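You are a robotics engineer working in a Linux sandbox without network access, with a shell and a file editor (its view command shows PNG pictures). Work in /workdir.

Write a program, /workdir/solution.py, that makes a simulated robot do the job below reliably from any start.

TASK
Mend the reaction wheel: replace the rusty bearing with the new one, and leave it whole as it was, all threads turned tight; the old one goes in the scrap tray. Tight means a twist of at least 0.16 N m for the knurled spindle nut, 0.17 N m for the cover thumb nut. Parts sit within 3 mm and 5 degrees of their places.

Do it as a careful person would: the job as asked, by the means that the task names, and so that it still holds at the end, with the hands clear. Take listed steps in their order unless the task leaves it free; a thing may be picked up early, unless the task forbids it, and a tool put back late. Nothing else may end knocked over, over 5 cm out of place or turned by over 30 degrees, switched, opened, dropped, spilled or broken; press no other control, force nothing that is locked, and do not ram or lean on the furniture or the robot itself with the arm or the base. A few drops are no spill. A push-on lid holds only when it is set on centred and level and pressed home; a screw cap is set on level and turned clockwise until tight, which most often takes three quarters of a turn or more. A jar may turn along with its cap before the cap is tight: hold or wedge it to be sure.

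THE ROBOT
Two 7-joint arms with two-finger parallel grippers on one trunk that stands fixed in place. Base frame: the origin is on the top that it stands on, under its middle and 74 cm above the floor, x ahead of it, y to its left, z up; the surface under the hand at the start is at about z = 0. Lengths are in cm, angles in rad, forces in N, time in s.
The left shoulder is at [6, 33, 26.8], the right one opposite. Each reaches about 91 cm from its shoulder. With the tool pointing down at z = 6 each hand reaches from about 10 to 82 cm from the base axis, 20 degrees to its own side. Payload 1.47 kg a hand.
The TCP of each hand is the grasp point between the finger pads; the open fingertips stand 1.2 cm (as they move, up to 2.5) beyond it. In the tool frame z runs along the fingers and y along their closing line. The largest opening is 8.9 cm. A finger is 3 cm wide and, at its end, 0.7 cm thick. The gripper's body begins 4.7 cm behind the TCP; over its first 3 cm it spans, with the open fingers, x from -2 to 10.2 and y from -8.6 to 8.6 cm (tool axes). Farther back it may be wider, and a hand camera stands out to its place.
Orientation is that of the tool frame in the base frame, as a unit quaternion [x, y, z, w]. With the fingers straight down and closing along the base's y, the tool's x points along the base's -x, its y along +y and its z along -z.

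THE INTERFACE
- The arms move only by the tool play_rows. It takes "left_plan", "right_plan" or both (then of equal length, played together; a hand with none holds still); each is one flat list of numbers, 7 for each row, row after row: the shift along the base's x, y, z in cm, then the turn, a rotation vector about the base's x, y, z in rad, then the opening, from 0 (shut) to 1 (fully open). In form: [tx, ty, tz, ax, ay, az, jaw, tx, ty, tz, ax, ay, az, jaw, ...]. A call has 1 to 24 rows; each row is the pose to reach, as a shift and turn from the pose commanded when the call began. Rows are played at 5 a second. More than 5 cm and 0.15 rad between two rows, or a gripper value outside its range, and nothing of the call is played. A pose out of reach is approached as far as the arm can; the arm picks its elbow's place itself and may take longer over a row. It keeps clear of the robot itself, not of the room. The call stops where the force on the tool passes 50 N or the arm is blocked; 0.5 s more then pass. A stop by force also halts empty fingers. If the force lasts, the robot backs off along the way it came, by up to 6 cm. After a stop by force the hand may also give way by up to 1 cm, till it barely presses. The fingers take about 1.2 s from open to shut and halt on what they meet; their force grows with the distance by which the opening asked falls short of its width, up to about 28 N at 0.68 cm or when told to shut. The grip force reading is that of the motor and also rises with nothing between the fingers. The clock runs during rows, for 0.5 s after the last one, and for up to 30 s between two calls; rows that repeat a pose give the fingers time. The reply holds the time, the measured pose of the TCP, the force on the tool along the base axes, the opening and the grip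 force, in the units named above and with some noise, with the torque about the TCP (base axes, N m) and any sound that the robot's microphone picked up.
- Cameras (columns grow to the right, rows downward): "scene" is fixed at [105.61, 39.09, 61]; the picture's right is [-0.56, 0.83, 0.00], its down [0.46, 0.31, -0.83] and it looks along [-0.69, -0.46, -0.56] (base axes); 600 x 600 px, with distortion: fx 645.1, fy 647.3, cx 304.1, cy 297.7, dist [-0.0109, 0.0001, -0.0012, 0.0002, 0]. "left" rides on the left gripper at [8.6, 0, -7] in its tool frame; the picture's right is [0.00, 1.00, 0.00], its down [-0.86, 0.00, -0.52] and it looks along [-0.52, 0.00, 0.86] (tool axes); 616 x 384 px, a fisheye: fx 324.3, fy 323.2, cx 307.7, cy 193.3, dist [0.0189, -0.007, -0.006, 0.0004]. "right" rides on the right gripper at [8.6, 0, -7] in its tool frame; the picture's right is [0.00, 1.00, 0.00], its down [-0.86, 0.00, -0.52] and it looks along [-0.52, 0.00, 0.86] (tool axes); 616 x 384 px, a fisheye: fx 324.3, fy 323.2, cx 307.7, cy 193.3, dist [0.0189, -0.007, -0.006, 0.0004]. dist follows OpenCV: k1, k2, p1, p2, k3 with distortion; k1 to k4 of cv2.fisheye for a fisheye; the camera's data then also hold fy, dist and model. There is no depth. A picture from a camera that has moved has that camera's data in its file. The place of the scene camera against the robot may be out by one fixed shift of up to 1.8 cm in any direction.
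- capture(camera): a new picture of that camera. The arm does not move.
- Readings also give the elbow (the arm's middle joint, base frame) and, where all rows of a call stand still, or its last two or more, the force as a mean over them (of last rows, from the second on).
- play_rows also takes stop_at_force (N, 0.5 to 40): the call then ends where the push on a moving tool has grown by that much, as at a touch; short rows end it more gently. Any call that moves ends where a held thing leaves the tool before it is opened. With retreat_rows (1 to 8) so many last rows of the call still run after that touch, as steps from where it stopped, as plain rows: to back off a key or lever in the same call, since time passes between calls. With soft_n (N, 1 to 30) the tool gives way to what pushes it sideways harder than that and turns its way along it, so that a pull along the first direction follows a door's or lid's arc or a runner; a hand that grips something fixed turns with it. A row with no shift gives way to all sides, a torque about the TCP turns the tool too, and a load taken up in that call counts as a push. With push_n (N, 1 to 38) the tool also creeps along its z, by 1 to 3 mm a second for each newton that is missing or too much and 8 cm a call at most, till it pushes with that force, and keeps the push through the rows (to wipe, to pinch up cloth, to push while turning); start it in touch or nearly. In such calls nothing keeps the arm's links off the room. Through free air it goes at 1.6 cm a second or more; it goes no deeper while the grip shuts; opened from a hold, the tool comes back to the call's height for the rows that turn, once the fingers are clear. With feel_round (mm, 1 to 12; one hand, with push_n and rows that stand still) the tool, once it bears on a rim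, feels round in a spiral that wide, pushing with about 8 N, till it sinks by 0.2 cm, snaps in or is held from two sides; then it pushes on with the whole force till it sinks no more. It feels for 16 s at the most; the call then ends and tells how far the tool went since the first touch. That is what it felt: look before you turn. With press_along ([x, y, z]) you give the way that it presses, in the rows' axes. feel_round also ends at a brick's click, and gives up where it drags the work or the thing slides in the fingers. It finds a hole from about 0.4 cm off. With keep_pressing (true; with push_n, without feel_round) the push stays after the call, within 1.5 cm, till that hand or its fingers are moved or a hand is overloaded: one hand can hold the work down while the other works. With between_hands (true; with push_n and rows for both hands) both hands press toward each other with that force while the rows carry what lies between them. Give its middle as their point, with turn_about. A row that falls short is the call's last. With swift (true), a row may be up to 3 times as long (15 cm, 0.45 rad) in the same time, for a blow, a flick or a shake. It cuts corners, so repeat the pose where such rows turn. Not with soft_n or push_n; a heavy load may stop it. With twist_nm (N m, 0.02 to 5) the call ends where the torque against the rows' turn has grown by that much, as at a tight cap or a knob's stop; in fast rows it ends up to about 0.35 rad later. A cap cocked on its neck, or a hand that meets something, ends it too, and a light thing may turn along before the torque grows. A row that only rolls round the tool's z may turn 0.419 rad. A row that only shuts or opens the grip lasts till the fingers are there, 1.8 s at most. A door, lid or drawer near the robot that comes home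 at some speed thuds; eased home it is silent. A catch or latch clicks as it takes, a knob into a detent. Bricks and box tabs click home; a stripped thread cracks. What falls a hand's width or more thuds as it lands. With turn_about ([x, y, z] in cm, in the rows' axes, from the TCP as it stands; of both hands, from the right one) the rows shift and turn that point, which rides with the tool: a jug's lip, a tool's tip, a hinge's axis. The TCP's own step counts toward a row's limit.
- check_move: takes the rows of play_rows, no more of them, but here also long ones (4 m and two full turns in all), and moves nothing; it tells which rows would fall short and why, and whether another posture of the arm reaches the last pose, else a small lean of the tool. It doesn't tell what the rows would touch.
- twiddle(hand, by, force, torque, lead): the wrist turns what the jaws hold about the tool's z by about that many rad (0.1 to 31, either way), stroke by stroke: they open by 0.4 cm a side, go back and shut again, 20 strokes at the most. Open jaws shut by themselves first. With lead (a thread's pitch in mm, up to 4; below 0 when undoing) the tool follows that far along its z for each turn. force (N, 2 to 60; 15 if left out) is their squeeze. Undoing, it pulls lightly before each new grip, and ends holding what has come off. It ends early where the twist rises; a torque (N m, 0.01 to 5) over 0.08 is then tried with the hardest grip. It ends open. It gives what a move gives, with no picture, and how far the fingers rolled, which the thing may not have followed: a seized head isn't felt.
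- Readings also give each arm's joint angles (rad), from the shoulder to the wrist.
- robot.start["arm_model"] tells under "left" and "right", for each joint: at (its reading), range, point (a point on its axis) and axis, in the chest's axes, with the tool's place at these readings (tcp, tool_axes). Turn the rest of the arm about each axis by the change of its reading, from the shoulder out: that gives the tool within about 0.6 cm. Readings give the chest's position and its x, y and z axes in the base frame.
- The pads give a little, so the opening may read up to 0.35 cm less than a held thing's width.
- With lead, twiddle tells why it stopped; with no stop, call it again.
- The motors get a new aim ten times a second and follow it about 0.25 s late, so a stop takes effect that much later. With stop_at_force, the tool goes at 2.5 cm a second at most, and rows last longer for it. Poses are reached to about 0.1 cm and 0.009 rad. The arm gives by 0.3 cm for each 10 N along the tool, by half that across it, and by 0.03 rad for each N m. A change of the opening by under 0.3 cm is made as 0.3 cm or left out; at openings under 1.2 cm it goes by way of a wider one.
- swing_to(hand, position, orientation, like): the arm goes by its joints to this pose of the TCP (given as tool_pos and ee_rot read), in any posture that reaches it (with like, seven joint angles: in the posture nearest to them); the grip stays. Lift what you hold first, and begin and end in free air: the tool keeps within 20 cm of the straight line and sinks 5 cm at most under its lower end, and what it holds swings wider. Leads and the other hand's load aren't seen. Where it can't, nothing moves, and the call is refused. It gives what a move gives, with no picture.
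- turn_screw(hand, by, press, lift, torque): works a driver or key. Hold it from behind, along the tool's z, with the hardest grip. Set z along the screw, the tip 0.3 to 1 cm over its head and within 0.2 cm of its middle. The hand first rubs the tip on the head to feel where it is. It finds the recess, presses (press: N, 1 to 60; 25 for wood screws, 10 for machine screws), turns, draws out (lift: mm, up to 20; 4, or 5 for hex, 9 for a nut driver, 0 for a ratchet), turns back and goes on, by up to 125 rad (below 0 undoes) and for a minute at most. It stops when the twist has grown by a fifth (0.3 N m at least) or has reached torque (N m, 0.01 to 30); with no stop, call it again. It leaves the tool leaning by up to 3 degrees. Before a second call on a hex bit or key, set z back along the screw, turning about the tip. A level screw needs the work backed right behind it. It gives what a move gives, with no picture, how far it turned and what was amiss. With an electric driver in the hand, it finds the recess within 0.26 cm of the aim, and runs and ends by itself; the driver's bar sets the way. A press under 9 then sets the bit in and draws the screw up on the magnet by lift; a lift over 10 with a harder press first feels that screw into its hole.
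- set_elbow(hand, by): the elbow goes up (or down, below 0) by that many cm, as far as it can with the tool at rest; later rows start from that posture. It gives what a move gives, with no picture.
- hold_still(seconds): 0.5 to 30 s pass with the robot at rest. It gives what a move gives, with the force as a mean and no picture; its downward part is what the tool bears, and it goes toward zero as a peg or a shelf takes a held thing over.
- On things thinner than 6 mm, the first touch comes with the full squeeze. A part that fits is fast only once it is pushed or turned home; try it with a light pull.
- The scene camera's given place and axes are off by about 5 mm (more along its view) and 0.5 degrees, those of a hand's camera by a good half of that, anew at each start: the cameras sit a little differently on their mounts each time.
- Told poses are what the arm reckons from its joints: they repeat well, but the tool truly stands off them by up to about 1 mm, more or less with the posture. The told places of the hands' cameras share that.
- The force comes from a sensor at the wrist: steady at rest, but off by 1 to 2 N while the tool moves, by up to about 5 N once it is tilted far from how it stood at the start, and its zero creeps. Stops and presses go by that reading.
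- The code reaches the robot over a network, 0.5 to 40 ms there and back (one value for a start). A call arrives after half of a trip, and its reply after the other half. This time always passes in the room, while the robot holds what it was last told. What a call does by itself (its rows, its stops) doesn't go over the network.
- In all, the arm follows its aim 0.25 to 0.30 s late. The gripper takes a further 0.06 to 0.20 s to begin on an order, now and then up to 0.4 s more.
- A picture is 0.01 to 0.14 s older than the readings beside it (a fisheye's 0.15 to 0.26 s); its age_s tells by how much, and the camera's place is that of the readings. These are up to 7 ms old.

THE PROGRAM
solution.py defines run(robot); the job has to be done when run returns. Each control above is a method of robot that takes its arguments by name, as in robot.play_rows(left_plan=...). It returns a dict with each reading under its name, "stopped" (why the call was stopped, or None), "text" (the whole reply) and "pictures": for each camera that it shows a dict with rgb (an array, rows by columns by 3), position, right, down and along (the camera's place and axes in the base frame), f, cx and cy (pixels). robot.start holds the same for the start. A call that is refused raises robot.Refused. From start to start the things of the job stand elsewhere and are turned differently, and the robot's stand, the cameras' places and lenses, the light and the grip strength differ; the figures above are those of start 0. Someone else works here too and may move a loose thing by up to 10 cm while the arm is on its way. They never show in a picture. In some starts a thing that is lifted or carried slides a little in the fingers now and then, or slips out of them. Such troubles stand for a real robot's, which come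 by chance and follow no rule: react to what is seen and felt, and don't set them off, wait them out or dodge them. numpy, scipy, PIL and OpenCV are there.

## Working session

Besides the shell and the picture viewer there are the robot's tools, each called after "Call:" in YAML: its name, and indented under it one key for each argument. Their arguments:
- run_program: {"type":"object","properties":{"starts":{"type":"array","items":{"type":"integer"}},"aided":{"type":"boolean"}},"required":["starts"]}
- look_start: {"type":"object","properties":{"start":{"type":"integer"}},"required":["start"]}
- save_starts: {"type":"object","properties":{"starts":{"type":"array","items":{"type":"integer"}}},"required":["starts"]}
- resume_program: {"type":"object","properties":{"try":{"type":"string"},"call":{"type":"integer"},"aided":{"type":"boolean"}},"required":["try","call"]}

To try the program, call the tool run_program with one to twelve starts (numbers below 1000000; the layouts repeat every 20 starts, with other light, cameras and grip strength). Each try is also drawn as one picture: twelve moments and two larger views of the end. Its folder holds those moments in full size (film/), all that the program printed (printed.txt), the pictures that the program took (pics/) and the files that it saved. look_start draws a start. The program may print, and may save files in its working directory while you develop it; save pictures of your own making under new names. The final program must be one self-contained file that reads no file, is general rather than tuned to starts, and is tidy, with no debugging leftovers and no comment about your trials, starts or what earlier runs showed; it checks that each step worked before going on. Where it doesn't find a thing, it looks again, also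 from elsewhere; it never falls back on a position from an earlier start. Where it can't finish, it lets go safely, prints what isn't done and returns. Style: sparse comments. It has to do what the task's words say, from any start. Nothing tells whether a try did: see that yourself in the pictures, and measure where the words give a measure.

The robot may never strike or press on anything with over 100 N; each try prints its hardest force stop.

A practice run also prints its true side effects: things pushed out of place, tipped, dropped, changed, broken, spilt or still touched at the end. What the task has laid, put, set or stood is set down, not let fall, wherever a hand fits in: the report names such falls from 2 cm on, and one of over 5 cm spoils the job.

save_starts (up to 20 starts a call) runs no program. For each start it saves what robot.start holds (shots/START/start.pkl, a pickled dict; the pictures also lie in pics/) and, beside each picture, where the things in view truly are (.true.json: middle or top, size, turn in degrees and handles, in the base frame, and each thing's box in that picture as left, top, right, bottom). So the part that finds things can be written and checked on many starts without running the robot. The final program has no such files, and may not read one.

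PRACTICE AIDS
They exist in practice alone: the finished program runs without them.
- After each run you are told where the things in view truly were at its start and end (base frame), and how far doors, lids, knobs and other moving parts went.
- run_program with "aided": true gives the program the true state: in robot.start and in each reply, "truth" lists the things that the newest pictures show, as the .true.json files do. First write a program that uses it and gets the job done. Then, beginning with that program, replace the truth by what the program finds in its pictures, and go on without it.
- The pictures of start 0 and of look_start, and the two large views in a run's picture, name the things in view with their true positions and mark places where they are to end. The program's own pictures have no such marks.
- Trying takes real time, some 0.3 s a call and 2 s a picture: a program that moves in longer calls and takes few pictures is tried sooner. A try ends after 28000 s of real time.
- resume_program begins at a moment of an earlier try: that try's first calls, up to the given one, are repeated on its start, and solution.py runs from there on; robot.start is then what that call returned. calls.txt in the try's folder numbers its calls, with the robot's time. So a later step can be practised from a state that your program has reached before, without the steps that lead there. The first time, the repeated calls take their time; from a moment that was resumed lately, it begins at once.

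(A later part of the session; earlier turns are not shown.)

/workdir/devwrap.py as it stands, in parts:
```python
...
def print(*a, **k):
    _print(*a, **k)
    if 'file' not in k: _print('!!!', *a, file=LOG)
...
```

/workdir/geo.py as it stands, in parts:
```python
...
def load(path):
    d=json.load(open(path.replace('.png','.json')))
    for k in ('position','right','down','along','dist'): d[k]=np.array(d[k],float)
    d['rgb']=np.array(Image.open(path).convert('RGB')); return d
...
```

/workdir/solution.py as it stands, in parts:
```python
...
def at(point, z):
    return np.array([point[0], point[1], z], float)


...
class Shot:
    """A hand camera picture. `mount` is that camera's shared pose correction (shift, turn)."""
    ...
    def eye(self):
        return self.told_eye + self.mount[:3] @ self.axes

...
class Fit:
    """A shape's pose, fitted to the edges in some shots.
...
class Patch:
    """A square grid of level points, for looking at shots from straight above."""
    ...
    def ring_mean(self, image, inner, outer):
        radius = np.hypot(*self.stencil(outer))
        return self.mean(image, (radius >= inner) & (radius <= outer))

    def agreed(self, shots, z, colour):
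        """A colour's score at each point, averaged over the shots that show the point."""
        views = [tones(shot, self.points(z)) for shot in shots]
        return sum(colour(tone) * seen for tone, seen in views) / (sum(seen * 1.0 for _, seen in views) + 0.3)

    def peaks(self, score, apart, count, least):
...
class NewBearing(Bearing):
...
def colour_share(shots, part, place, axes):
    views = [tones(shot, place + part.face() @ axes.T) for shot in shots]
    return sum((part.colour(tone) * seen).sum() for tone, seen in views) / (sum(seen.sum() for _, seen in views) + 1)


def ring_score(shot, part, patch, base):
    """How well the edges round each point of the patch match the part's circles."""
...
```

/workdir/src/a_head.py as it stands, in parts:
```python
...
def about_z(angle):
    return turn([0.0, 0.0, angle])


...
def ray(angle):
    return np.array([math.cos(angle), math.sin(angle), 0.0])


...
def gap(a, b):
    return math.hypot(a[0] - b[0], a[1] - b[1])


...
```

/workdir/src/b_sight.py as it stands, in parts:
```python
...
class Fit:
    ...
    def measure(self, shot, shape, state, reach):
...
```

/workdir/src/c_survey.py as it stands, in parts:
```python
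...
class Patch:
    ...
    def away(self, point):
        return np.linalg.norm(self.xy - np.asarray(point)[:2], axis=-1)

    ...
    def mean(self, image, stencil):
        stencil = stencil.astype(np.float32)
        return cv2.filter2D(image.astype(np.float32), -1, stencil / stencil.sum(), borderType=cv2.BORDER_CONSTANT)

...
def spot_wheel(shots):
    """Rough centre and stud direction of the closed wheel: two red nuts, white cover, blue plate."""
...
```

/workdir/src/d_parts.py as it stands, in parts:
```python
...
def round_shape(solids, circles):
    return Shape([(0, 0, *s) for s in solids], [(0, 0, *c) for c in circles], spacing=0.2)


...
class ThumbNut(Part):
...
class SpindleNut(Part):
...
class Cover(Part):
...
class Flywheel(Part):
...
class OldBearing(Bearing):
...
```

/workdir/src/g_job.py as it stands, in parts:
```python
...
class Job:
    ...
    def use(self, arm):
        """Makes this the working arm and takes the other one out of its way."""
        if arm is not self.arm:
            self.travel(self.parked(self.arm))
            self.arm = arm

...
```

View /workdir/v/miss.png

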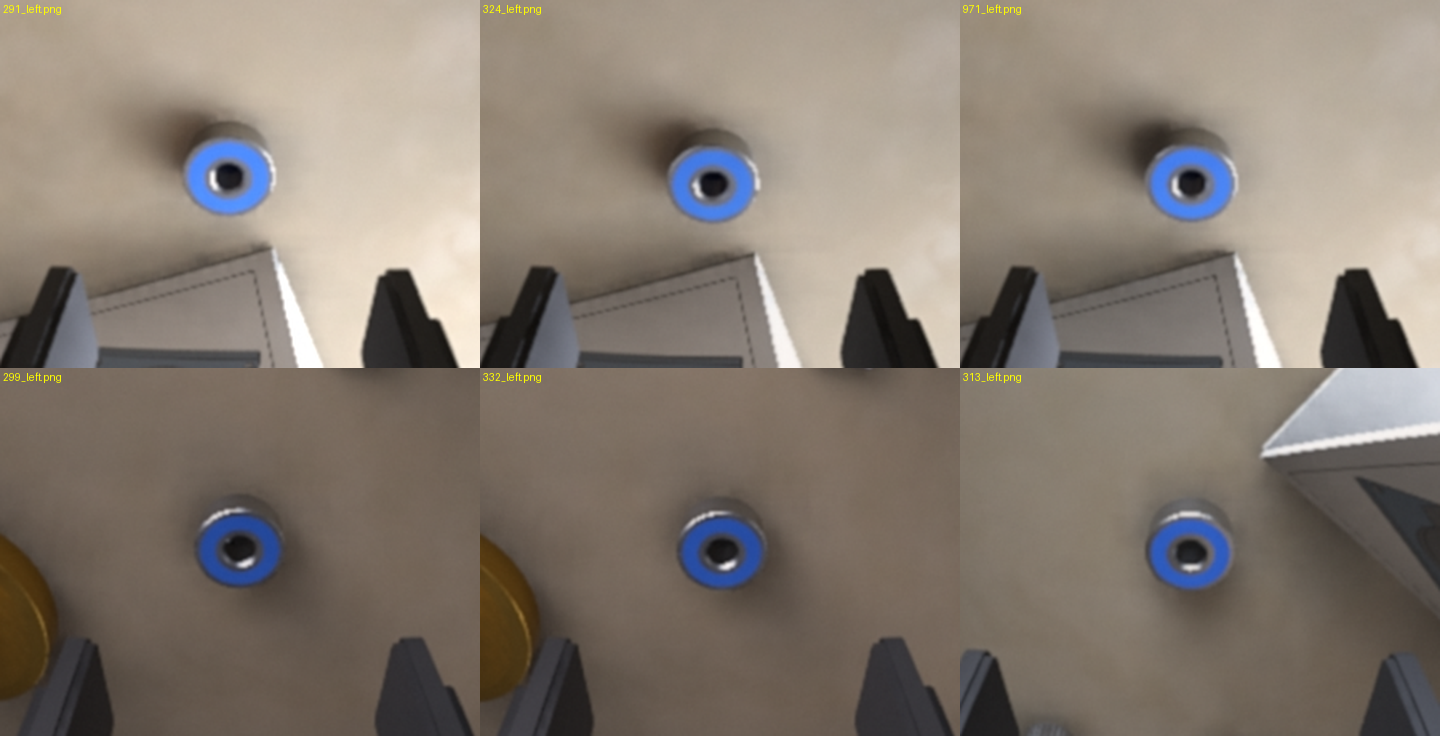

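```bash
cd /workdir && cat runs/074_start541/pics/291_left.json; cat > t60.py <<'E'
import json, sys, glob, numpy as np
from PIL import Image
import importlib.util
spec = importlib.util.spec_from_file_location('S', sys.argv[1] if len(sys.argv) > 1 and sys.argv[1].endswith('.py') else 'solution.py'); S = importlib.util.module_from_spec(spec); spec.loader.exec_module(S)
np.set_printoptions(precision=2, suppress=True)
def shot(path, width=7.0):
    d = json.load(open(path + '.json')); d['rgb'] = np.array(Image.open(path + '.png').convert('RGB'))
    cam = np.array([d['right'], d['down'], d['along']])
    camt = np.array([[0, 1, 0], [-0.857, 0, -0.515], [-0.515, 0, 0.857]])
    R = cam.T @ camt
    place = np.array(d['position']) - R @ (8.6, 0, -7)
    return S.Shot(d, place, R, width, np.zeros(6))
if __name__ == '__main__':
    part = S.NewBearing()
    for path, near in [('runs/074_start541/pics/%d_left' % n, (54.2, 34.7, 0)) for n in (291, 324, 356, 388, 971, 313, 309, 318)] + [('runs/073_start530/pics/%d_left' % n, (28.5, 40.4, 0)) for n in (299, 332)]:
        s = shot(path); near = np.array(near)
        patch = S.Patch(near, 1.5 + part.radius, 0.1)
        score = S.ring_score(s, part, patch, 0.0)
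        tint = patch.ring_mean(patch.agreed([s], 1.4, part.colour), 0.93, 1.23)
        sc = score * np.minimum(tint / .5, 1)
        pk = patch.peaks(sc, 1.0, 4, 0.02)
        print(path[-22:], [(np.round(xy, 2), round(float(v), 3)) for xy, v in pk][:2], 'tint', tint.max().round(2))
        for xy, v in pk[:1]:
            for lift in (0.05, 0.3):
                f = S.Fit([s], part.shape, S.at(xy, 0), np.eye(3), [0.3, 0.3, lift, 0, 0, 0], (2.5, 2, 1.5))
                print('    ', lift, f.place, round(f.support, 2), f.count, round(float(S.colour_share([s], part, f.place, f.axes)), 2))
E
python3 t60.py
```

```text
{"position": [49.82, 41.81, 16.67], "right": [0.8465, 0.5324, 0.0039], "down": [0.454, -0.7256, 0.517], "along": [0.2782, -0.4359, -0.856], "f": 324.3, "cx": 307.7, "cy": 193.3, "fy": 323.2, "dist": [0.0189, -0.007, -0.006, 0.0004], "model": "fisheye", "age_s": 0.198}start541/pics/291_left [(array([54.2, 34.6]), 0.828), (array([52.2, 35.2]), 0.091)] tint 0.77
     0.05 [54.16 34.52  0.  ] 0.37 139 0.94
     0.3 [54.15 34.53  0.01] 0.38 139 0.94
start541/pics/324_left [(array([54.2, 34.5]), 0.822), (array([52.2, 35.2]), 0.1)] tint 0.77
     0.05 [54.15 34.5   0.  ] 0.46 139 0.94
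     0.3 [54.15 34.52  0.02] 0.46 139 0.94
start541/pics/356_left [(array([54.1, 34.5]), 0.829), (array([52.2, 35.1]), 0.109)] tint 0.77
     0.05 [54.14 34.5  -0.  ] 0.41 139 0.94
     0.3 [54.15 34.49 -0.03] 0.41 139 0.94
start541/pics/388_left [(array([54.1, 34.6]), 0.83), (array([52.2, 35.2]), 0.101)] tint 0.77
     0.05 [54.14 34.52  0.  ] 0.41 139 0.94
     0.3 [54.12 34.54  0.05] 0.44 139 0.94
start541/pics/971_left [(array([54.1, 34.6]), 0.833), (array([52.1, 35.1]), 0.12)] tint 0.77
     0.05 [54.09 34.54  0.  ] 0.44 139 0.94
     0.3 [54.08 34.57  0.05] 0.44 139 0.94
start541/pics/313_left [(array([54.2, 34.9]), 0.807), (array([53.2, 34.9]), 0.093)] tint 0.77
     0.05 [54.1  34.93  0.  ] 0.5 139 0.94
     0.3 [54.15 34.92  0.07] 0.46 139 0.94
start541/pics/309_left [(array([54.5, 34.8]), 0.842), (array([52.8, 33.7]), 0.082)] tint 0.77
     0.05 [54.47 34.83  0.  ] 0.48 139 0.94
     0.3 [54.46 34.79  0.08] 0.46 139 0.94
start541/pics/318_left [(array([54.1, 34.6]), 0.821), (array([52.1, 35.2]), 0.083)] tint 0.77
     0.05 [54.07 34.62  0.  ] 0.42 139 0.94
     0.3 [54.07 34.64  0.05] 0.43 139 0.94
start530/pics/299_left [(array([28.4, 40.2]), 0.795), (array([27.8, 39.4]), 0.073)] tint 0.77
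     0.05 [28.33 40.19 -0.  ] 0.48 139 0.94
     0.3 [28.31 40.19 -0.03] 0.48 139 0.94
start530/pics/332_left [(array([28.4, 40.2]), 0.792), (array([27.8, 39.4]), 0.064)] tint 0.77
     0.05 [28.37 40.2  -0.  ] 0.5 139 0.94
     0.3 [28.35 40.19 -0.03] 0.5 139 0.94
```

```bash
cd /workdir && grep -n "support" src/*.py | cut -c1-170; sed -n 412,520p src/g_job.py; sed -n 256,400p src/d_parts.py
```

```text
src/b_sight.py:128:    camera mount is fitted as well. `support` is the share of the visible edges that were found.
src/b_sight.py:135:        self.support, self.count = 0.0, 0
src/b_sight.py:147:            self.support = float(np.mean(clear * (np.abs(offset - slope @ step) < 0.9)))
src/d_parts.py:206:                for twist in np.arange(-span, span, 0.05)), key=lambda f: f.support * min(f.count / 30, 1))
src/d_parts.py:208:    return fit if ears.support > 0.35 else None
src/d_parts.py:224:    fits = [f for f in fits if f.support > 0.4 and f.count > 25 and colour_share(shots, part, f.place, f.axes) > 0.35]
src/d_parts.py:225:    return with_ears(shots, part, max(fits, key=lambda f: f.support, default=None))
src/d_parts.py:330:    return part.underside and Fit(shots, part.underside, fit.place, fit.axes, leeway, (2, 1.5)).support > 0.3
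src/d_parts.py:335:    best = max((fit_body(shots, part, waist, u) for u in (up, -up, UP, -UP)), key=lambda f: f.support)
src/d_parts.py:338:        return max(best, twin, key=lambda f: f.support)
src/d_parts.py:348:    guesses.sort(key=lambda guess: -fit_body(shots, part, *guess[1:]).support - 0.2 * guess[0])
src/d_parts.py:350:    fit, _ = max(fits, key=lambda f: f[0].support + 0.3 * f[1], default=(None, 0))
src/d_parts.py:351:    return with_ears(shots, part, fit) if fit and fit.support > 0.3 else None
src/d_parts.py:359:    return max(fits, key=lambda f: f.support - 0.08 * norm(f.place - place))
src/g_job.py:207:        if fit and fit.support > 0.25:
src/g_job.py:217:            if fit.support > 0.35:
src/g_job.py:451:        if fit is None or fit.support < 0.35:
src/g_job.py:828:            fit = with_ears(shots, part, max((f for f in fits if f.support > 0.35), default=None,
src/g_job.py:829:                                             key=lambda f: f.support - 0.03 * f.place[2]))
    def close_on(self, part, width):
        arm, free_force = self.arm, self.arm.force
        arm.play([arm.pose] * 2, [0, 0])
        self.check_grip(part, width)
        arm.load = Load(part, width).note(arm, part.place, part.axes)
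        if part.seated and norm((arm.force - free_force)[:2]) > 3:
            self.give_way()

    def lift(self, part):
        """Draws the held part straight up, off its pin if it sits on one."""
        arm = self.arm
        on_wheel = self.room.over_plate(part.centre)
        top = arm.pose.place[2] + on_wheel * max(part.entry_z + 0.6 - part.centre[2] + part.height / 2, 0.0)
        for _ in range(5):
            if arm.pose.place[2] > top - 0.05 or not arm.feel_to(top, 14, 0.4):
                break
            self.give_way()
        else:
            raise Trouble(f"the {part.name} sticks")
        part.seated = False
        arm.go(arm.pose.raised(1.2 if on_wheel else 3.4), 1.7)

    def give_way(self):
        """Moves sideways with whatever pushes on the held part."""
        arm = self.arm
        shift = np.clip(0.015 * at(arm.pause(), 0), -0.15, 0.15)
        arm.go(arm.pose.moved(shift))

    def check_load(self):
        """Measures how the held part has slid or turned in the fingers. Returns whether it was seen."""
        arm, load, part = self.arm, self.arm.load, self.arm.load.part
        shots = [self.look()]
        place, axes = arm.place + arm.axes @ load.offset, arm.axes @ load.axes
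        if part.pitch and self.something_fell:
            on_head = fit_held(shots, part, part.body, *part.flipped(place, axes))
            if shows_underside(shots, part, on_head):
                load.note(arm, on_head.place, on_head.axes)
                return True
        fit = with_ears(shots, part, fit_held(shots, part, part.shape, place, axes), 0.4)
        if fit is None or fit.support < 0.35:
            return False
        offset = (fit.place - arm.place) @ arm.axes
        if norm(fit.axes[:, 2] - axes[:, 2]) > 0.035:
            load.note(arm, fit.place, fit.axes)
        else:
            twist = wrap(fit.yaw - bearing_of(axes[:, 0]))
            load.offset = np.where(np.abs(offset - load.offset) > (0.2, np.inf, 0.2), offset, load.offset)
            load.axes = load.axes @ about_z(twist)
        return True

    def free_spots(self, part, arms):
        """Places on bare table for a part: roomy, near the wheel, and with nothing to be carried over on the way."""
        room, points = self.room, self.table.points(0.0)
        space = np.min([o.distance(points) for o in room.obstacles([part])]
                       + [self.table.away(spot) - 4 for spot in [room.tray, *self.taken_spots]], axis=0)
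        space = np.minimum(space, self.table_room) - part.radius
        score = np.minimum(space, 5.5) - 0.15 * self.table.away(room.wheel) - 50 * (space < 1.5)
        for arm in arms:
            radius = self.table.away(arm.shoulder)
            score -= 30 * np.maximum(0.3 - (points[..., 0] - arm.shoulder[0]) / (radius + 1), 0)
            score -= 0.5 * np.maximum(np.abs(radius - 43) - 15, 0) + 50 * (np.abs(radius - 44) > 24)
        for tall in ROBOT_BLOCKS + [room.leaflet] * bool(room.leaflet):
            score -= 0.4 * np.maximum(13 - tall.distance(points + 10 * UP), 0)
        ways = points - room.wheel
        for other in [p for p in room.parts if p is not part and p.place is not None and not p.seated]:
            share = np.clip(ways @ (other.place - room.wheel) / ((ways ** 2).sum(-1) + 1), 0, 1)
            passing = np.linalg.norm(room.wheel + ways * share[..., None] - at(other.place, 0), axis=-1)
            score -= 3 * (passing < part.radius + other.radius + 1)
        return [at(xy, 0) for xy, _ in self.table.peaks(score, 5, 8, -20)]

    def put_aside(self, part, arms=None):
        """Lays a part on a free bit of table that the given arms can reach."""
        self.hold(part)
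        arm, load = self.arm, self.arm.load
        lean, z = load.resting()
        options = []
        for rank, spot in enumerate(self.free_spots(part, arms or {arm, self.main})):
            for roll in np.arange(-1.8, 1.9, 0.3):
                pose = load.pose_for(at(spot, z), arm.azimuth(spot) + roll, lean)
                top_inward = max(-(pose.axes @ load.axes[:, 2]) @ ray(arm.azimuth(spot)), 0)
                options.append((0.7 * (rank + arm.stretch(pose)) + 6 * top_inward, arm, pose))
        pose = self.best_pose(options, load.width + 2.2)
        spot = pose.place + pose.axes @ load.offset
        self.travel(pose.raised(3.6))
        if abs(load.lean) < 0.75 and arm.calibrated:
            self.check_load()
            lean, z = load.resting()
        self.lay_down(load.pose_for(at(spot, z), pose.heading, lean), at(spot, z), 1.6)
        self.check_laid(part)

    def check_laid(self, part):
        self.straighten()
        was_on_head = part.on_head
        if part.tilt < 0.3 and self.sight(part, [self.look()], part.place, 2.0):
            part.place = at(part.place, 0)
        elif not self.look_closely(part, part.centre):
            self.search(part)
        elif was_on_head and part.tilt < 0.3 and not part.reversible:
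            part.place, part.axes = part.flipped(part.place, part.axes)

    def lay_down(self, pose, spot, spread):
        arm, part = self.arm, self.arm.load.part
        arm.go(pose.at_height(arm.pose.place[2]))
        early = arm.feel_to(pose.place[2] + 0.7, 5, 0.45)
        if early and arm.pose.place[2] > pose.place[2] + (2.1 if arm.load.askew else 1.1):
            arm.go(pose.raised(5.0), 2)
            self.taken_spots.append(spot)
            raise Trouble(f"something lies where the {part.name} was to go")
        if not arm.feel_to(pose.place[2] - 1.2, 3.5, 0.17):
    for shot in shots:
        _, _, (_, right, down) = np.linalg.svd([centres.mean(0) - shot.eye])
        outward = np.outer(np.cos(angles), right) + np.outer(np.sin(angles), down)
        along = ups @ outward.T
        across = np.sqrt(np.maximum(1 - along ** 2, 1e-6))
        rim = (along[..., None] * heights + across[..., None] * radii).argmax(-1)
        points = (centres[:, None] + (heights[rim] - radii[rim] * along / across)[..., None] * ups[:, None]
                  + (radii[rim] / across)[..., None] * outward)
        (inner, seen), (outer, _) = (tones(shot, points + s * margin * outward) for s in (-1, 1))
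        edge = 1 - np.exp(-np.linalg.norm(inner - outer, axis=-1) / 0.35)
        total = total + (edge * (0.2 + 0.8 * part.skin(inner)) * seen).sum(1)
        count = count + seen.sum(1)
    lowest = centres[:, 2] + (ups[:, 2:] * heights - np.hypot(ups[:, :1], ups[:, 1:2]) * radii).min(1)
    return total / count + 0.4 * np.minimum(lowest + 0.15, 0)


def inside_score(shots, part, centres, ups):
    """For many poses at once: how well the near end shows a dark bore, and the flank streaks along the axis."""
    total, count = 0.0, 0.3
    for shot in shots:
        sight = shot.eye - centres.mean(0)
        facing = ups @ sight / norm(sight)
        side = np.cross(ups, sight)
        side /= np.linalg.norm(side, axis=1, keepdims=True)
        frames = part.radius * np.stack([np.cross(side, ups), side], 1)
        spokes, arc = (np.c_[np.cos(a), np.sin(a)] @ frames
                       for a in (np.arange(8) * PI / 4, np.linspace(-0.9, 0.9, 14)))
        ends = (centres + np.sign(facing)[:, None] * part.height / 2 * ups)[:, None]
        (bore, seen), (ring, _) = (tones(shot, ends + share * spokes) for share in (0.22, 0.68))
        darker = (1 - np.exp(-np.maximum((ring - bore).max(-1), 0) / 0.6)) * part.colour(ring)
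        waists = centres + (part.waist - part.height / 2) * ups
        upper, lower = (tones(shot, (waists + by * ups)[:, None] + arc)[0] for by in (0.4, -0.4))
        around, along = np.abs(np.diff(upper + lower, axis=1)).mean((1, 2)) / 2, np.abs(upper - lower).mean((1, 2))
        streaks = np.maximum(around - 0.7 * along, 0) / (around + 0.04)
        bore_share = np.minimum(np.abs(facing) / 0.7, 1)
        flank_share = np.clip((0.85 - np.abs(facing)) / 0.3, 0, 1)
        total = total + seen.mean(1) * (0.7 * bore_share * darker.mean(1) + flank_share * streaks)
        count = count + seen.mean(1)
    return total / count


def likeliest_pose(shots, part, centre):
    """Narrows clouds of poses round a point, one for each way to lie, down to the best: (score, waist, up)."""
    chance, size = np.random.default_rng(0), min(part.radius, 4.0)
    lying = [(ray(angle), -ray(angle)) for angle in np.arange(4) * PI / 4]
    ups, kept = (np.array([[UP, UP]]), 30) if part.large else (np.array([(UP, -UP), *lying]), 8)
    centres = centre + 0 * ups
    centres[1:, :, 2] = max(centre[2], part.radius)
    for spread in (0.4, 0.25, 0.15, 0.09, 0.06, 0.04):
        centres, ups = (np.repeat(cloud, 20 if spread < 0.4 else 20 * kept, 1) for cloud in (centres, ups))
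        centres += chance.normal(0, 0.75 * spread * size, ups.shape)
        ups += chance.normal(0, (1.2 if part.large else 0.7) * spread, ups.shape)
        ups /= np.linalg.norm(ups, axis=-1, keepdims=True)
        poses = centres.reshape(-1, 3), ups.reshape(-1, 3)
        score = outline_score(shots, part, *poses, max(0.8 * spread * size, 0.13))
        score = (score if part.large else score + inside_score(shots, part, *poses)).reshape(len(ups), -1)
        best = np.arange(len(ups))[:, None], np.argsort(-score)[:, :kept]
        score, centres, ups = score[best], centres[best], ups[best]
    best = score[:, 0].argmax(), 0
    return score[best], centres[best] + (part.waist - part.height / 2) * ups[best], ups[best]


def frame_on(up):
    """The least turn that takes the vertical to this direction."""
    return turn(math.acos(np.clip(up[2], -1, 1)) * ray(bearing_of(up) + PI / 2))


def fit_body(shots, part, waist, up):
    return Fit(shots, part.body, waist - part.waist * up, frame_on(up), [0.3] * 3 + [0.15] * 3,
               (6, 4, 3, 2, 1.5) if part.large else (3, 2.5, 2, 1.5))


def shows_underside(shots, part, fit):
    leeway = [0.05] * 3 + [0] * 3
    return part.underside and Fit(shots, part.underside, fit.place, fit.axes, leeway, (2, 1.5)).support > 0.3


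def right_way_up(shots, part, waist, up):
    """The fit of a part whose axis is roughly known, but not which end of it is the top."""
    best = max((fit_body(shots, part, waist, u) for u in (up, -up, UP, -UP)), key=lambda f: f.support)
    twin = fit_body(shots, part, best.place + part.waist * best.axes[:, 2], -best.axes[:, 2])
    if part.reversible or abs(best.axes[2, 2]) < 0.3:
        return max(best, twin, key=lambda f: f.support)
    upright, on_head = sorted((best, twin), key=lambda f: f.tilt)
    return on_head if shows_underside(shots, part, on_head) else upright


def find_fallen(shots, part, near, span, allowed):
    """The fit of a part that lies anyhow within `span` of a point, or None."""
    points = [point for point in blobs(shots, part, near, span) if allowed(point)][:8]
    guesses = [likeliest_pose(shots, part, point) for point in points]
    guesses = [(score, waist, up) for score, waist, up in guesses if score > 0.35 and allowed(waist)]
    guesses.sort(key=lambda guess: -fit_body(shots, part, *guess[1:]).support - 0.2 * guess[0])
    fits = [(right_way_up(shots, part, waist, up), score) for score, waist, up in guesses[:3]]
    fit, _ = max(fits, key=lambda f: f[0].support + 0.3 * f[1], default=(None, 0))
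    return with_ears(shots, part, fit) if fit and fit.support > 0.3 else None


def fit_held(shots, part, shape, place, axes):
    """The fit of a part in the fingers, where it may have slid."""
    leeway = [0.2, 0.2, 0.4, 0.06, 0.06, 0] if part.large else [0.12, 0.12, 0.25, 0, 0, 0]
    fits = [Fit(shots, shape, place - slide * UP, axes, leeway, (7,) * part.large + (5, 4, 3, 2, 1.5))
            for slide in np.arange(-0.25, min(part.height, 2.6), 0.25)]
    return max(fits, key=lambda f: f.support - 0.08 * norm(f.place - place))
```

```bash
cd /workdir && cat > t61.py <<'E'
import pickle, os
from t60 import *
from multiprocessing import Pool
PARTS = [S.ThumbNut(), S.SpindleNut(), S.NewBearing(), S.OldBearing(), S.Flywheel(), S.Cover()]
def one(path):
    d = json.load(open(path + '.json'))
    if not 14.5 < d['position'][2] < 19 or abs(d['along'][2] + 0.857) > 0.02: return []
    s = shot(path); near = S.at(s.tool_place, 0); out = []
    for part in PARTS:
        patch = S.Patch(near, 1.5 + part.radius, 0.1 if not part.large else 0.14)
        score = S.ring_score(s, part, patch, 0.0)
        r, z = part.colour_ring
        tint = patch.ring_mean(patch.agreed([s], z, part.colour), r - .15, r + .15)
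        sc = score * np.minimum(tint / .5, 1) * (patch.away(near) <= 1.5)
        for xy, v in patch.peaks(sc, 1.0, 4, 0.08)[:1]:
            f = S.Fit([s], part.shape, S.at(xy, 0), np.eye(3), [0.3, 0.3, 0.1, 0, 0, 0], (4, 3, 2, 1.5) if part.large else (2.5, 2, 1.5))
            out.append((path, part.name, float(v), f.support, f.count, float(S.colour_share([s], part, f.place, f.axes)), S.gap(f.place, near)))
    return out
if __name__ == '__main__':
    paths = [p[:-5] for r in ('061', '063', '064', '073', '074') for p in glob.glob('runs/%s_*/pics/*t.json' % r)]
    print(len(paths))
    with Pool(2) as p: res = sum(p.map(one, paths, 20), [])
    pickle.dump(res, open('stat61.pkl', 'wb'))
    import matplotlib; matplotlib.use('Agg'); import matplotlib.pyplot as plt
E
sed -i '$d' t61.py; time OMP_NUM_THREADS=1 OPENBLAS_NUM_THREADS=1 python3 t61.py; python3 - <<'E'
import pickle, numpy as np
res = pickle.load(open('/workdir/stat61.pkl','rb'))
for name in sorted({r[1] for r in res}):
    a = np.array([r[2:] for r in res if r[1]==name and r[5]>0.35 and r[4]>25])
    print(name, len(a))
    H,_,_ = np.histogram2d(a[:,0], a[:,1], [[0,.15,.25,.35,.45,.55,.65,.75,2],[0,.2,.25,.3,.35,.4,.45,.5,.6,.7,1]])
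    print('score\\sup  0  .2  .25  .3  .35  .4  .45  .5  .6  .7')
    for lo,row in zip([0,.15,.25,.35,.45,.55,.65,.75],H): print('%.2f    '%lo, ' '.join('%4d'%v for v in row))
E
```

```text
2841
cover 601
score\sup  0  .2  .25  .3  .35  .4  .45  .5  .6  .7
0.00      419    2    0    0    0    0    0    0    0    0
0.15       75    0    0    0    0    0    0    0    0    0
0.25        0    0    0    0    0    0    0    0    0    0
0.35        0    0    1    1    1    1    0    0    0    0
0.45        0    0    0    7    2    2    3    2    0    1
0.55        0    0    0    0    0    2    4    8   18   22
0.65        0    0    0    0    0    0    0    0    3   27
0.75        0    0    0    0    0    0    0    0    0    0
flywheel 204
score\sup  0  .2  .25  .3  .35  .4  .45  .5  .6  .7
0.00        7    0    0    0    0    0    0    0    0    0
0.15       48    5    0    0    0    0    0    0    0    0
0.25        0    0    0    0    0    0    0    0    0    0
0.35        0    0    0    0    0    0    0    0    0    0
0.45       15    3    1    0    0    0    0    0    0    0
0.55       12    9    2    0    1    0    0    0    1    0
0.65        0    0    2    2    3    4   12   21   20   20
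0.75        0    0    0    0    0    0    0    1    5   10
new bearing 151
score\sup  0  .2  .25  .3  .35  .4  .45  .5  .6  .7
0.00        0    0    0    0    0    0    0    0    0    0
0.15        0    0    0    0    0    0    0    0    0    0
0.25        0    0    0    0    0    0    0    0    0    0
0.35        0    0    0    0    0    0    0    0    0    0
0.45        0    0    0    0    0    0    0    0    0    0
0.55        0    0    0    0    0    0    0    0    0    0
0.65        0    0    0    0    0    0    0    0    0    0
0.75        0    0    0    3    8   60   44    8   18   10
rusty bearing 461
score\sup  0  .2  .25  .3  .35  .4  .45  .5  .6  .7
0.00       34    6    0    0    0    0    0    0    0    0
0.15       11    2    0    0    0    0    0    0    0    0
0.25       11    2    1    1    0    0    0    0    0    0
0.35       96   54    8    4    4    3    0    0    0    0
0.45       83   73   13    4    1    1    0    0    0    0
0.55        0    0    0    1    1    3    0    0    0    0
0.65        0    0    0    0    0    0    0    0    0    1
0.75        0    0    0    0    0    4    7   16   13    3
spindle nut 589
score\sup  0  .2  .25  .3  .35  .4  .45  .5  .6  .7
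0.00       53    1    0    0    0    0    0    0    0    0
0.15      212   55    4    0    0    0    0    0    0    0
0.25       40   10    7    1    0    0    0    0    0    0
0.35       29    7    1    2    0    0    0    0    0    0
0.45        3    1    2    2    0    0    0    0    0    0
0.55        0    0    1    0    1    0    0    0    0    0
0.65        0    0    0    1    0    1    2    3    3    1
0.75        0    0    0    1    1    2    7   35   52   48
thumb nut 261
score\sup  0  .2  .25  .3  .35  .4  .45  .5  .6  .7
0.00        0    0    0    0    0    0    0    0    0    0
0.15        0    0    1    0    0    0    0    0    0    0
0.25        0    0    0    0    1    0    0    0    0    0
0.35        0    3    0    2    1    0    0    0    0    0
0.45        0    2    5    1    0    0    0    0    0    0
0.55        2    1    8   12    3    0    0    0    0    0
0.65        0    0    2    0    2    0    0    0    0    0
0.75        0    0    0    1    4    3    4   28  120   55
real	0m39.312s
user	1m14.200s
sys	0m2.293s
```

```bash
cd /workdir && cat > t62.py <<'E'
import pickle
from t60 import *
res = pickle.load(open('stat61.pkl','rb'))
part = S.NewBearing()
rows = [r for r in res if r[1]=='new bearing' and r[2]>0.7]
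seen=set()
for r in sorted(rows, key=lambda r:r[3]):
    run = r[0].split('/')[1]
    if run in seen: continue
    seen.add(run)
    if len(seen) % 3 != 1 and len(seen)>6: continue
    s = shot(r[0]); near = S.at(s.tool_place, 0)
    patch = S.Patch(near, 1.5 + part.radius, 0.1)
    xy, v = patch.peaks(S.ring_score(s, part, patch, 0.0)*(patch.away(near)<=1.5), 1.0, 4, 0.08)[0]
    f = S.Fit([s], part.shape, S.at(xy, 0), np.eye(3), [0.3, 0.3, 0.1, 0, 0, 0], (2.5, 2, 1.5))
    out = []
    for rad in (1.6, 1.37, 0.84, 0.57):
        sh = S.round_shape([(1.55,0,1.4)], [(rad,1.4)])
        _, off, clear = f.measure(s, sh, np.r_[f.place - S.at(xy,0), 0,0,0], 1.5)
        out.append('%.2f: sup %.2f off %+.1f cl %.2f |' % (rad, np.mean(clear*(abs(off)<.9)), np.median(off), clear.mean()))
    print(run, '%.2f' % f.support, *out)
for name, lo in (('thumb nut', .65), ('spindle nut', .55), ('flywheel', .65), ('cover', .35)):
    print(name, [(r[0][5:].replace('/pics',''), round(r[2],2), round(r[3],2)) for r in res if r[1]==name and r[2]>lo and r[3]<0.4 and r[5]>.35])
E
python3 t62.py
```

```text
064_start521 0.32 1.60: sup 0.23 off +0.6 cl 0.57 | 1.37: sup 0.34 off -1.5 cl 0.53 | 0.84: sup 0.35 off -0.1 cl 0.59 | 0.57: sup 0.41 off -0.1 cl 0.48 |
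063_start513 0.34 1.60: sup 0.30 off -0.4 cl 0.64 | 1.37: sup 0.27 off -1.7 cl 0.49 | 0.84: sup 0.51 off +0.4 cl 0.91 | 0.57: sup 0.40 off +0.3 cl 0.72 |
074_start541 0.35 1.60: sup 0.19 off -1.1 cl 0.44 | 1.37: sup 0.64 off -0.1 cl 0.95 | 0.84: sup 0.37 off +0.3 cl 0.63 | 0.57: sup 0.10 off -0.4 cl 0.48 |
064_start522 0.38 1.60: sup 0.47 off +0.4 cl 0.86 | 1.37: sup 0.35 off -1.0 cl 0.57 | 0.84: sup 0.28 off -0.7 cl 0.51 | 0.57: sup 0.40 off -0.4 cl 0.64 |
074_start546 0.39 1.60: sup 0.34 off +0.1 cl 0.82 | 1.37: sup 0.27 off -1.5 cl 0.54 | 0.84: sup 0.52 off -0.7 cl 0.97 | 0.57: sup 0.66 off +0.2 cl 0.82 |
073_start533 0.39 1.60: sup 0.33 off +0.2 cl 0.84 | 1.37: sup 0.36 off -1.6 cl 0.59 | 0.84: sup 0.48 off -0.4 cl 0.93 | 0.57: sup 0.65 off +0.4 cl 0.89 |
073_start534 0.40 1.60: sup 0.56 off -0.1 cl 0.70 | 1.37: sup 0.34 off -1.0 cl 0.74 | 0.84: sup 0.37 off -0.2 cl 0.89 | 0.57: sup 0.23 off -1.8 cl 0.33 |
061_start501 0.42 1.60: sup 0.22 off -1.2 cl 0.44 | 1.37: sup 0.43 off -1.1 cl 0.68 | 0.84: sup 0.84 off +0.1 cl 0.84 | 0.57: sup 0.21 off -1.2 cl 0.47 |
063_start510 0.43 1.60: sup 0.62 off +0.1 cl 0.75 | 1.37: sup 0.35 off -1.0 cl 0.56 | 0.84: sup 0.25 off -1.0 cl 0.50 | 0.57: sup 0.41 off +0.7 cl 0.88 |
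073_start530 0.44 1.60: sup 0.21 off -1.2 cl 0.32 | 1.37: sup 0.90 off +0.1 cl 0.96 | 0.84: sup 0.26 off +0.6 cl 0.67 | 0.57: sup 0.24 off -1.4 cl 0.55 |
064_start525 0.45 1.60: sup 0.62 off -0.3 cl 0.64 | 1.37: sup 0.16 off -1.5 cl 0.63 | 0.84: sup 0.97 off -0.4 cl 0.97 | 0.57: sup 0.00 off -1.3 cl 0.72 |
063_start516 0.53 1.60: sup 0.41 off -0.9 cl 0.63 | 1.37: sup 0.53 off -0.7 cl 0.89 | 0.84: sup 0.80 off -0.5 cl 0.84 | 0.57: sup 0.50 off -0.1 cl 0.71 |
064_start523 0.57 1.60: sup 0.26 off -1.1 cl 0.55 | 1.37: sup 0.83 off +0.2 cl 0.96 | 0.84: sup 0.85 off -0.3 cl 0.85 | 0.57: sup 0.42 off -0.6 cl 0.45 |
064_start526 0.61 1.60: sup 0.27 off +0.0 cl 0.73 | 1.37: sup 0.84 off +0.5 cl 0.97 | 0.84: sup 0.90 off -0.2 cl 0.90 | 0.57: sup 0.53 off +0.0 cl 0.70 |
073_start532 0.62 1.60: sup 0.74 off +0.2 cl 0.89 | 1.37: sup 0.57 off +0.8 cl 0.98 | 0.84: sup 0.63 off -0.6 cl 0.97 | 0.57: sup 0.37 off +0.4 cl 0.63 |
063_start514 0.64 1.60: sup 0.70 off +0.2 cl 0.95 | 1.37: sup 0.73 off +0.5 cl 0.98 | 0.84: sup 0.64 off -0.6 cl 0.98 | 0.57: sup 0.30 off +0.2 cl 0.61 |
074_start549 0.67 1.60: sup 0.68 off +0.1 cl 0.95 | 1.37: sup 0.82 off +0.2 cl 0.97 | 0.84: sup 0.68 off -0.6 cl 0.98 | 0.57: sup 0.29 off +0.3 cl 0.65 |
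061_start508 0.69 1.60: sup 0.51 off -0.6 cl 0.70 | 1.37: sup 0.93 off +0.1 cl 0.95 | 0.84: sup 0.78 off -0.4 cl 0.97 | 0.57: sup 0.42 off -0.4 cl 0.58 |
073_start547 0.71 1.60: sup 0.59 off -0.6 cl 0.59 | 1.37: sup 0.92 off -0.1 cl 0.94 | 0.84: sup 0.96 off +0.2 cl 0.96 | 0.57: sup 0.25 off +0.1 cl 0.56 |
061_start503 0.76 1.60: sup 0.63 off -0.2 cl 0.71 | 1.37: sup 0.91 off +0.1 cl 0.91 | 0.84: sup 0.96 off -0.2 cl 0.96 | 0.57: sup 0.50 off -0.3 cl 0.61 |
064_start529 0.87 1.60: sup 0.80 off +0.4 cl 0.96 | 1.37: sup 0.97 off +0.3 cl 0.97 | 0.84: sup 0.98 off -0.4 cl 0.98 | 0.57: sup 0.63 off +0.0 cl 0.78 |
thumb nut [('061_start504/293_left', 0.66, 0.29), ('061_start501/282_left', 0.67, 0.36), ('073_start533/479_left', 0.84, 0.38), ('073_start533/117_left', 0.87, 0.38), ('073_start535/280_left', 0.67, 0.38), ('074_start541/284_left', 0.67, 0.26), ('074_start546/591_left', 0.82, 0.39), ('074_start546/169_left', 0.85, 0.35), ('074_start546/117_left', 0.84, 0.38)]
spindle nut [('063_start512/280_left', 0.88, 0.39), ('064_start526/387_left', 0.61, 0.28), ('064_start526/383_left', 0.72, 0.34), ('064_start528/287_left', 0.55, 0.36), ('074_start546/297_left', 0.76, 0.31)]
flywheel [('061_start504/261_left', 0.66, 0.39), ('063_start513/286_left', 0.65, 0.36), ('064_start525/257_left', 0.66, 0.28), ('073_start533/372_left', 0.66, 0.32), ('073_start533/261_left', 0.65, 0.35), ('074_start546/319_left', 0.66, 0.26), ('074_start546/386_left', 0.69, 0.33)]
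cover [('061_start504/415_left', 0.46, 0.37), ('063_start513/500_left', 0.53, 0.33), ('063_start513/192_left', 0.54, 0.34), ('063_start512/185_left', 0.54, 0.36), ('064_start525/186_left', 0.48, 0.3), ('064_start525/398_left', 0.48, 0.31), ('073_start533/455_left', 0.53, 0.32), ('073_start533/189_left', 0.53, 0.31), ('073_start530/190_left', 0.42, 0.37), ('073_start530/482_left', 0.43, 0.35), ('074_start546/527_left', 0.43, 0.3), ('074_start546/192_left', 0.48, 0.31)]
```

```bash
cd /workdir && cat > t63.py <<'E'
import pickle, os
from t60 import *
from multiprocessing import Pool
def pics(run):
    L = [l.split() for l in open(run + '/calls.txt')]
    caps = [(int(l[0]), float(l[1])) for l in L if l[3] == 'capture']
    ps = sorted((p[:-5] for p in glob.glob(run + '/pics/*.json') if not p.split('/')[-1].startswith('000')), key=lambda p: int(p.split('/')[-1].split('_')[0]))
    return [(t, p) for (n, t), p in zip(caps, ps)]
def one(run):
    P = pics(run)
    if len(P) < 40: return run, None, []
    first = [shot(p, 8.88) for t, p in P[:8]]
    found = S.spot_wheel(first)
    if not found: return run, None, []
    hand = P[8][1].split('_')[-1]
    cal = [shot(p, 8.88) for t, p in P[8:] if t < 100 and p.endswith(hand)][:8]
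    mount = np.zeros(6)
    for s in cal: s.mount = mount
    f = S.Fit(cal[:4], S.WHEEL, S.at(found[0], 0), S.about_z(found[1]), [1, 1, .5, 0, 0, .1], (8, 6, 4, 3, 2))
    f = S.Fit(cal, S.WHEEL, S.at(f.place, 0), S.about_z(f.yaw), [1, 1, 0.01, 0, 0, 0.1] + [0.3] * 3 + [0.005] * 3, (12, 9, 6, 4, 3, 2, 1.5))
    mount[:] = f.mount; wheel, yaw = S.at(f.place, 0), f.yaw
    out = [('wheel', 'cal', '', 0, f.support, 0)]
    for t, p in P[16:]:
        if not p.endswith(hand): continue
        d = json.load(open(p + '.json'))
        if abs(d['along'][2] + 0.857) > 0.02: continue
        s = shot(p); s.mount = mount; z = s.tool_place[2]
        for part in [S.ThumbNut(), S.SpindleNut(), S.NewBearing(), S.Flywheel(), S.Cover(), S.OldBearing()]:
            s.width = part.width + 1.2
            seats = [S.at(wheel, part.seat_z) + k * S.STUD_SPAN * S.ray(yaw) for k in ((1, -1) if part.name == 'thumb nut' else (0,))]
            for seat in seats:
                if S.gap(seat, s.tool_place) < 0.6 and t > 400 and z > part.seat_z + part.grip + 3:
                    g = S.Fit([s], part.shape, seat, np.eye(3), [.06, .06, .2, 0, 0, 0], (3, 2, 1.5))
                    out.append((part.name, 'seat', p, z, g.support, float(S.colour_share([s], part, g.place, g.axes))))
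            if z > 6 and z < 12 and S.gap(wheel, s.tool_place) > 9:
                near = S.at(s.tool_place, 0)
                patch = S.Patch(near, 1.5 + part.radius, 0.1 if not part.large else 0.14)
                r, zz = part.colour_ring
                tint = patch.ring_mean(patch.agreed([s], zz, part.colour), r - .15, r + .15)
                sc = S.ring_score(s, part, patch, 0.0) * np.minimum(tint / .5, 1) * (patch.away(near) <= 1.5)
                for xy, v in patch.peaks(sc, 1.0, 4, 0.35)[:1]:
                    g = S.Fit([s], part.shape, S.at(xy, 0), np.eye(3), [0.3, 0.3, 0.05, 0, 0, 0], (4, 3, 2, 1.5) if part.large else (2.5, 2, 1.5))
                    out.append((part.name, 'table', p, float(v), g.support, float(S.colour_share([s], part, g.place, g.axes))))
    return run, (wheel, yaw, mount, hand), out
if __name__ == '__main__':
    runs = [r for k in ('061', '063', '064', '073', '074') for r in sorted(glob.glob('runs/%s_*' % k))]
    with Pool(2) as p: res = p.map(one, runs, 2)
    pickle.dump(res, open('stat63.pkl', 'wb'))
E
time OMP_NUM_THREADS=1 OPENBLAS_NUM_THREADS=1 python3 t63.py; python3 - <<'E'
import pickle, numpy as np
res = pickle.load(open('/workdir/stat63.pkl','rb'))
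for run, cal, out in res:
    if not out: print(run, 'skip'); continue
    if run[-3:] in ('513',) : print([(o[0],o[2][-9:],round(o[3],1),round(o[4],2)) for o in out if o[1]=='seat' and o[4]>.25])
    line = run[5:] + ' cal %.2f' % out[0][4]
    for kind in ('seat','table'):
        line += ' | ' + kind
        for name, lo in (('new bearing',.7),('flywheel',.64),('spindle nut',.7),('cover',.38),('thumb nut',.72)):
            v = [o[4] for o in out if o[0]==name and o[1]==kind and o[5]>.35 and (kind=='seat' or o[3]>lo)]
            line += ' %s %s' % (name[:2], '%.2f' % (max(v) if kind=='seat' else min(v)) if v else '  - ')
    print(line)
E
```

```text
061_start500 cal 0.58 | seat ne 0.75 fl 0.66 sp 0.60 co 0.81 th 0.68 | table ne 0.88 fl 0.71 sp 0.60 co 0.83 th 0.65
061_start501 cal 0.56 | seat ne 0.37 fl 0.71 sp 0.62 co 0.82 th 0.57 | table ne 0.44 fl 0.61 sp 0.58 co 0.70 th 0.59
061_start502 cal 0.60 | seat ne 0.50 fl 0.68 sp 0.47 co 0.72 th 0.74 | table ne 0.66 fl 0.62 sp 0.65 co 0.71 th 0.61
061_start503 cal 0.64 | seat ne 0.69 fl 0.76 sp 0.58 co 0.78 th 0.68 | table ne 0.72 fl 0.74 sp 0.62 co 0.77 th 0.59
061_start504 cal 0.56 | seat ne 0.57 fl 0.70 sp 0.57 co 0.78 th 0.64 | table ne 0.64 fl 0.68 sp 0.57 co 0.73 th 0.61
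061_start505 cal 0.58 | seat ne 0.47 fl 0.66 sp 0.52 co 0.64 th 0.65 | table ne 0.36 fl 0.64 sp 0.62 co 0.82 th 0.64
061_start506 cal 0.58 | seat ne 0.45 fl 0.73 sp 0.61 co 0.80 th 0.61 | table ne 0.66 fl 0.64 sp 0.60 co 0.83 th 0.62
061_start507 cal 0.52 | seat ne 0.77 fl 0.59 sp 0.58 co 0.68 th 0.67 | table ne 0.58 fl 0.71 sp 0.79 co 0.64 th 0.64
061_start508 cal 0.60 | seat ne 0.67 fl 0.61 sp 0.65 co 0.81 th 0.56 | table ne 0.69 fl 0.68 sp 0.66 co 0.67 th 0.65
061_start509 cal 0.60 | seat ne 0.74 fl 0.67 sp 0.52 co 0.81 th 0.69 | table ne 0.58 fl 0.81 sp 0.69 co 0.77 th 0.67
063_start510 cal 0.57 | seat ne 0.51 fl 0.73 sp 0.55 co 0.42 th 0.73 | table ne 0.44 fl 0.77 sp 0.62 co 0.58 th 0.61
063_start511 cal 0.60 | seat ne 0.49 fl 0.75 sp 0.62 co 0.82 th 0.58 | table ne 0.75 fl 0.66 sp 0.60 co 0.85 th 0.63
063_start512 cal 0.54 | seat ne 0.64 fl 0.60 sp 0.58 co 0.81 th 0.59 | table ne 0.58 fl 0.68 sp 0.56 co 0.78 th 0.62
[('flywheel', '/255_left', np.float64(18.1), 0.72), ('flywheel', '/259_left', np.float64(18.1), 0.73), ('flywheel', '/263_left', np.float64(18.1), 0.61), ('new bearing', '/402_left', np.float64(12.7), 0.42), ('rusty bearing', '/402_left', np.float64(12.7), 0.42), ('flywheel', '/432_left', np.float64(14.8), 0.7), ('flywheel', '/452_left', np.float64(12.9), 0.5), ('spindle nut', '/489_left', np.float64(16.1), 0.62), ('flywheel', '/489_left', np.float64(16.1), 0.61), ('cover', '/489_left', np.float64(16.1), 0.25), ('cover', '/520_left', np.float64(15.0), 0.53), ('thumb nut', '/576_left', np.float64(15.7), 0.63), ('thumb nut', '/637_left', np.float64(15.6), 0.63), ('thumb nut', '/652_left', np.float64(15.6), 0.63)]
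063_start513 cal 0.59 | seat ne 0.42 fl 0.73 sp 0.62 co 0.53 th 0.63 | table ne 0.57 fl 0.70 sp 0.68 co 0.86 th 0.60
063_start514 cal 0.59 | seat ne 0.66 fl 0.70 sp 0.60 co 0.79 th 0.56 | table ne 0.64 fl 0.65 sp 0.65 co 0.78 th 0.61
063_start515 cal 0.59 | seat ne 0.72 fl 0.67 sp 0.57 co 0.85 th 0.62 | table ne 0.56 fl 0.76 sp 0.61 co 0.72 th 0.66
063_start516 cal 0.59 | seat ne 0.40 fl 0.69 sp 0.58 co 0.83 th 0.75 | table ne 0.58 fl 0.70 sp 0.55 co 0.74 th 0.61
063_start517 cal 0.56 | seat ne 0.43 fl 0.67 sp 0.60 co 0.78 th 0.56 | table ne 0.63 fl 0.65 sp 0.57 co 0.62 th 0.59
063_start518 cal 0.62 | seat ne 0.75 fl 0.62 sp 0.71 co 0.85 th 0.66 | table ne 0.89 fl 0.74 sp 0.68 co 0.86 th 0.60
063_start519 cal 0.58 | seat ne 0.46 fl 0.72 sp 0.56 co 0.81 th 0.62 | table ne 0.69 fl 0.78 sp 0.61 co 0.75 th 0.55
064_start520 cal 0.60 | seat ne 0.76 fl 0.64 sp 0.56 co 0.85 th 0.67 | table ne 0.89 fl 0.79 sp 0.74 co 0.81 th 0.70
064_start521 cal 0.57 | seat ne 0.42 fl 0.71 sp 0.63 co 0.79 th 0.69 | table ne 0.43 fl 0.60 sp 0.60 co 0.75 th 0.62
064_start522 cal 0.60 | seat ne 0.53 fl 0.65 sp 0.68 co 0.64 th 0.80 | table ne 0.68 fl 0.64 sp 0.65 co 0.69 th 0.67
064_start523 cal 0.55 | seat ne 0.64 fl 0.76 sp 0.58 co 0.77 th 0.57 | table ne 0.56 fl 0.62 sp 0.62 co 0.66 th 0.56
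064_start525 cal 0.62 | seat ne 0.50 fl 0.77 sp 0.57 co 0.66 th 0.65 | table ne 0.64 fl 0.67 sp 0.63 co 0.84 th 0.59
064_start526 cal 0.58 | seat ne 0.37 fl 0.67 sp 0.55 co 0.78 th 0.70 | table ne 0.67 fl 0.54 sp 0.54 co 0.82 th 0.56
064_start527 cal 0.59 | seat ne 0.79 fl 0.67 sp 0.69 co 0.67 th 0.69 | table ne 0.65 fl 0.73 sp 0.77 co 0.70 th 0.71
064_start528 cal 0.53 | seat ne 0.60 fl 0.63 sp 0.65 co 0.79 th 0.67 | table ne 0.62 fl 0.58 sp 0.55 co 0.65 th 0.60
064_start529 cal 0.61 | seat ne 0.69 fl 0.66 sp 0.50 co 0.83 th 0.67 | table ne 0.89 fl 0.80 sp 0.67 co 0.77 th 0.67
073_start530 cal 0.59 | seat ne 0.49 fl 0.68 sp 0.44 co 0.69 th 0.70 | table ne 0.37 fl 0.69 sp 0.64 co 0.69 th 0.62
073_start531 cal 0.47 | seat ne 0.67 fl 0.39 sp 0.69 co 0.66 th 0.62 | table ne 0.76 fl 0.63 sp 0.63 co 0.86 th 0.58
073_start532 cal 0.57 | seat ne 0.65 fl 0.66 sp 0.66 co 0.79 th 0.60 | table ne 0.67 fl 0.73 sp 0.55 co 0.80 th 0.62
073_start533 cal 0.63 | seat ne 0.48 fl 0.64 sp 0.47 co 0.71 th 0.66 | table ne 0.38 fl 0.77 sp 0.64 co 0.84 th 0.64
073_start534 cal 0.54 | seat ne 0.58 fl 0.60 sp 0.66 co 0.81 th 0.55 | table ne 0.64 fl 0.57 sp 0.59 co 0.59 th 0.61
073_start535 cal 0.56 | seat ne 0.61 fl 0.63 sp 0.58 co 0.79 th 0.63 | table ne 0.47 fl 0.68 sp 0.58 co 0.69 th 0.65
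073_start536 cal 0.59 | seat ne 0.40 fl 0.74 sp 0.46 co 0.82 th 0.69 | table ne 0.40 fl 0.70 sp 0.62 co 0.77 th 0.63
073_start537 cal 0.62 | seat ne 0.48 fl 0.58 sp 0.62 co 0.82 th 0.60 | table ne 0.62 fl 0.66 sp 0.68 co 0.66 th 0.63
073_start538 cal 0.60 | seat ne 0.72 fl 0.66 sp 0.58 co 0.82 th 0.69 | table ne 0.87 fl 0.71 sp 0.60 co 0.82 th 0.69
073_start547 cal 0.60 | seat ne 0.80 fl 0.60 sp 0.63 co 0.59 th 0.71 | table ne 0.64 fl 0.69 sp 0.50 co 0.74 th 0.70
073_start567 cal 0.59 | seat ne 0.79 fl 0.60 sp 0.51 co 0.62 th 0.76 | table ne 0.68 fl 0.74 sp 0.87 co 0.72 th 0.69
073_start587 cal 0.58 | seat ne 0.80 fl 0.63 sp 0.68 co 0.67 th 0.64 | table ne 0.64 fl 0.70 sp 0.60 co 0.70 th 0.71
074_start539 cal 0.63 | seat ne 0.45 fl 0.73 sp 0.64 co 0.87 th 0.73 | table ne 0.61 fl 0.77 sp 0.65 co 0.63 th 0.64
074_start540 cal 0.59 | seat ne 0.73 fl 0.65 sp 0.66 co 0.84 th 0.58 | table ne 0.90 fl 0.75 sp 0.65 co 0.85 th 0.69
074_start541 cal 0.56 | seat ne 0.36 fl 0.65 sp 0.59 co 0.82 th 0.56 | table ne 0.25 fl 0.58 sp 0.54 co 0.73 th 0.58
074_start542 cal 0.60 | seat ne 0.50 fl 0.65 sp 0.61 co 0.68 th 0.74 | table ne 0.47 fl 0.67 sp 0.69 co 0.77 th 0.63
074_start543 cal 0.62 | seat ne 0.71 fl 0.74 sp 0.61 co 0.82 th 0.63 | table ne 0.66 fl 0.68 sp 0.66 co 0.68 th 0.63
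074_start544 cal 0.56 | seat ne 0.45 fl 0.70 sp 0.61 co 0.10 th 0.61 | table ne 0.78 fl 0.77 sp 0.58 co 0.84 th 0.67
074_start545 cal 0.53 | seat ne 0.38 fl 0.71 sp 0.49 co 0.69 th 0.70 | table ne 0.39 fl 0.57 sp 0.52 co 0.83 th 0.59
074_start546 cal 0.59 | seat ne 0.47 fl 0.70 sp 0.52 co 0.57 th 0.70 | table ne 0.59 fl 0.64 sp 0.52 co 0.68 th 0.59
074_start548 cal 0.55 | seat ne 0.63 fl 0.64 sp 0.66 co 0.82 th 0.63 | table ne 0.61 fl 0.64 sp 0.64 co 0.61 th 0.64
074_start549 cal 0.57 | seat ne 0.63 fl 0.66 sp 0.64 co 0.84 th 0.60 | table ne 0.62 fl 0.70 sp 0.58 co 0.77 th 0.60
real	1m7.863s
user	2m9.619s
sys	0m2.272s
```

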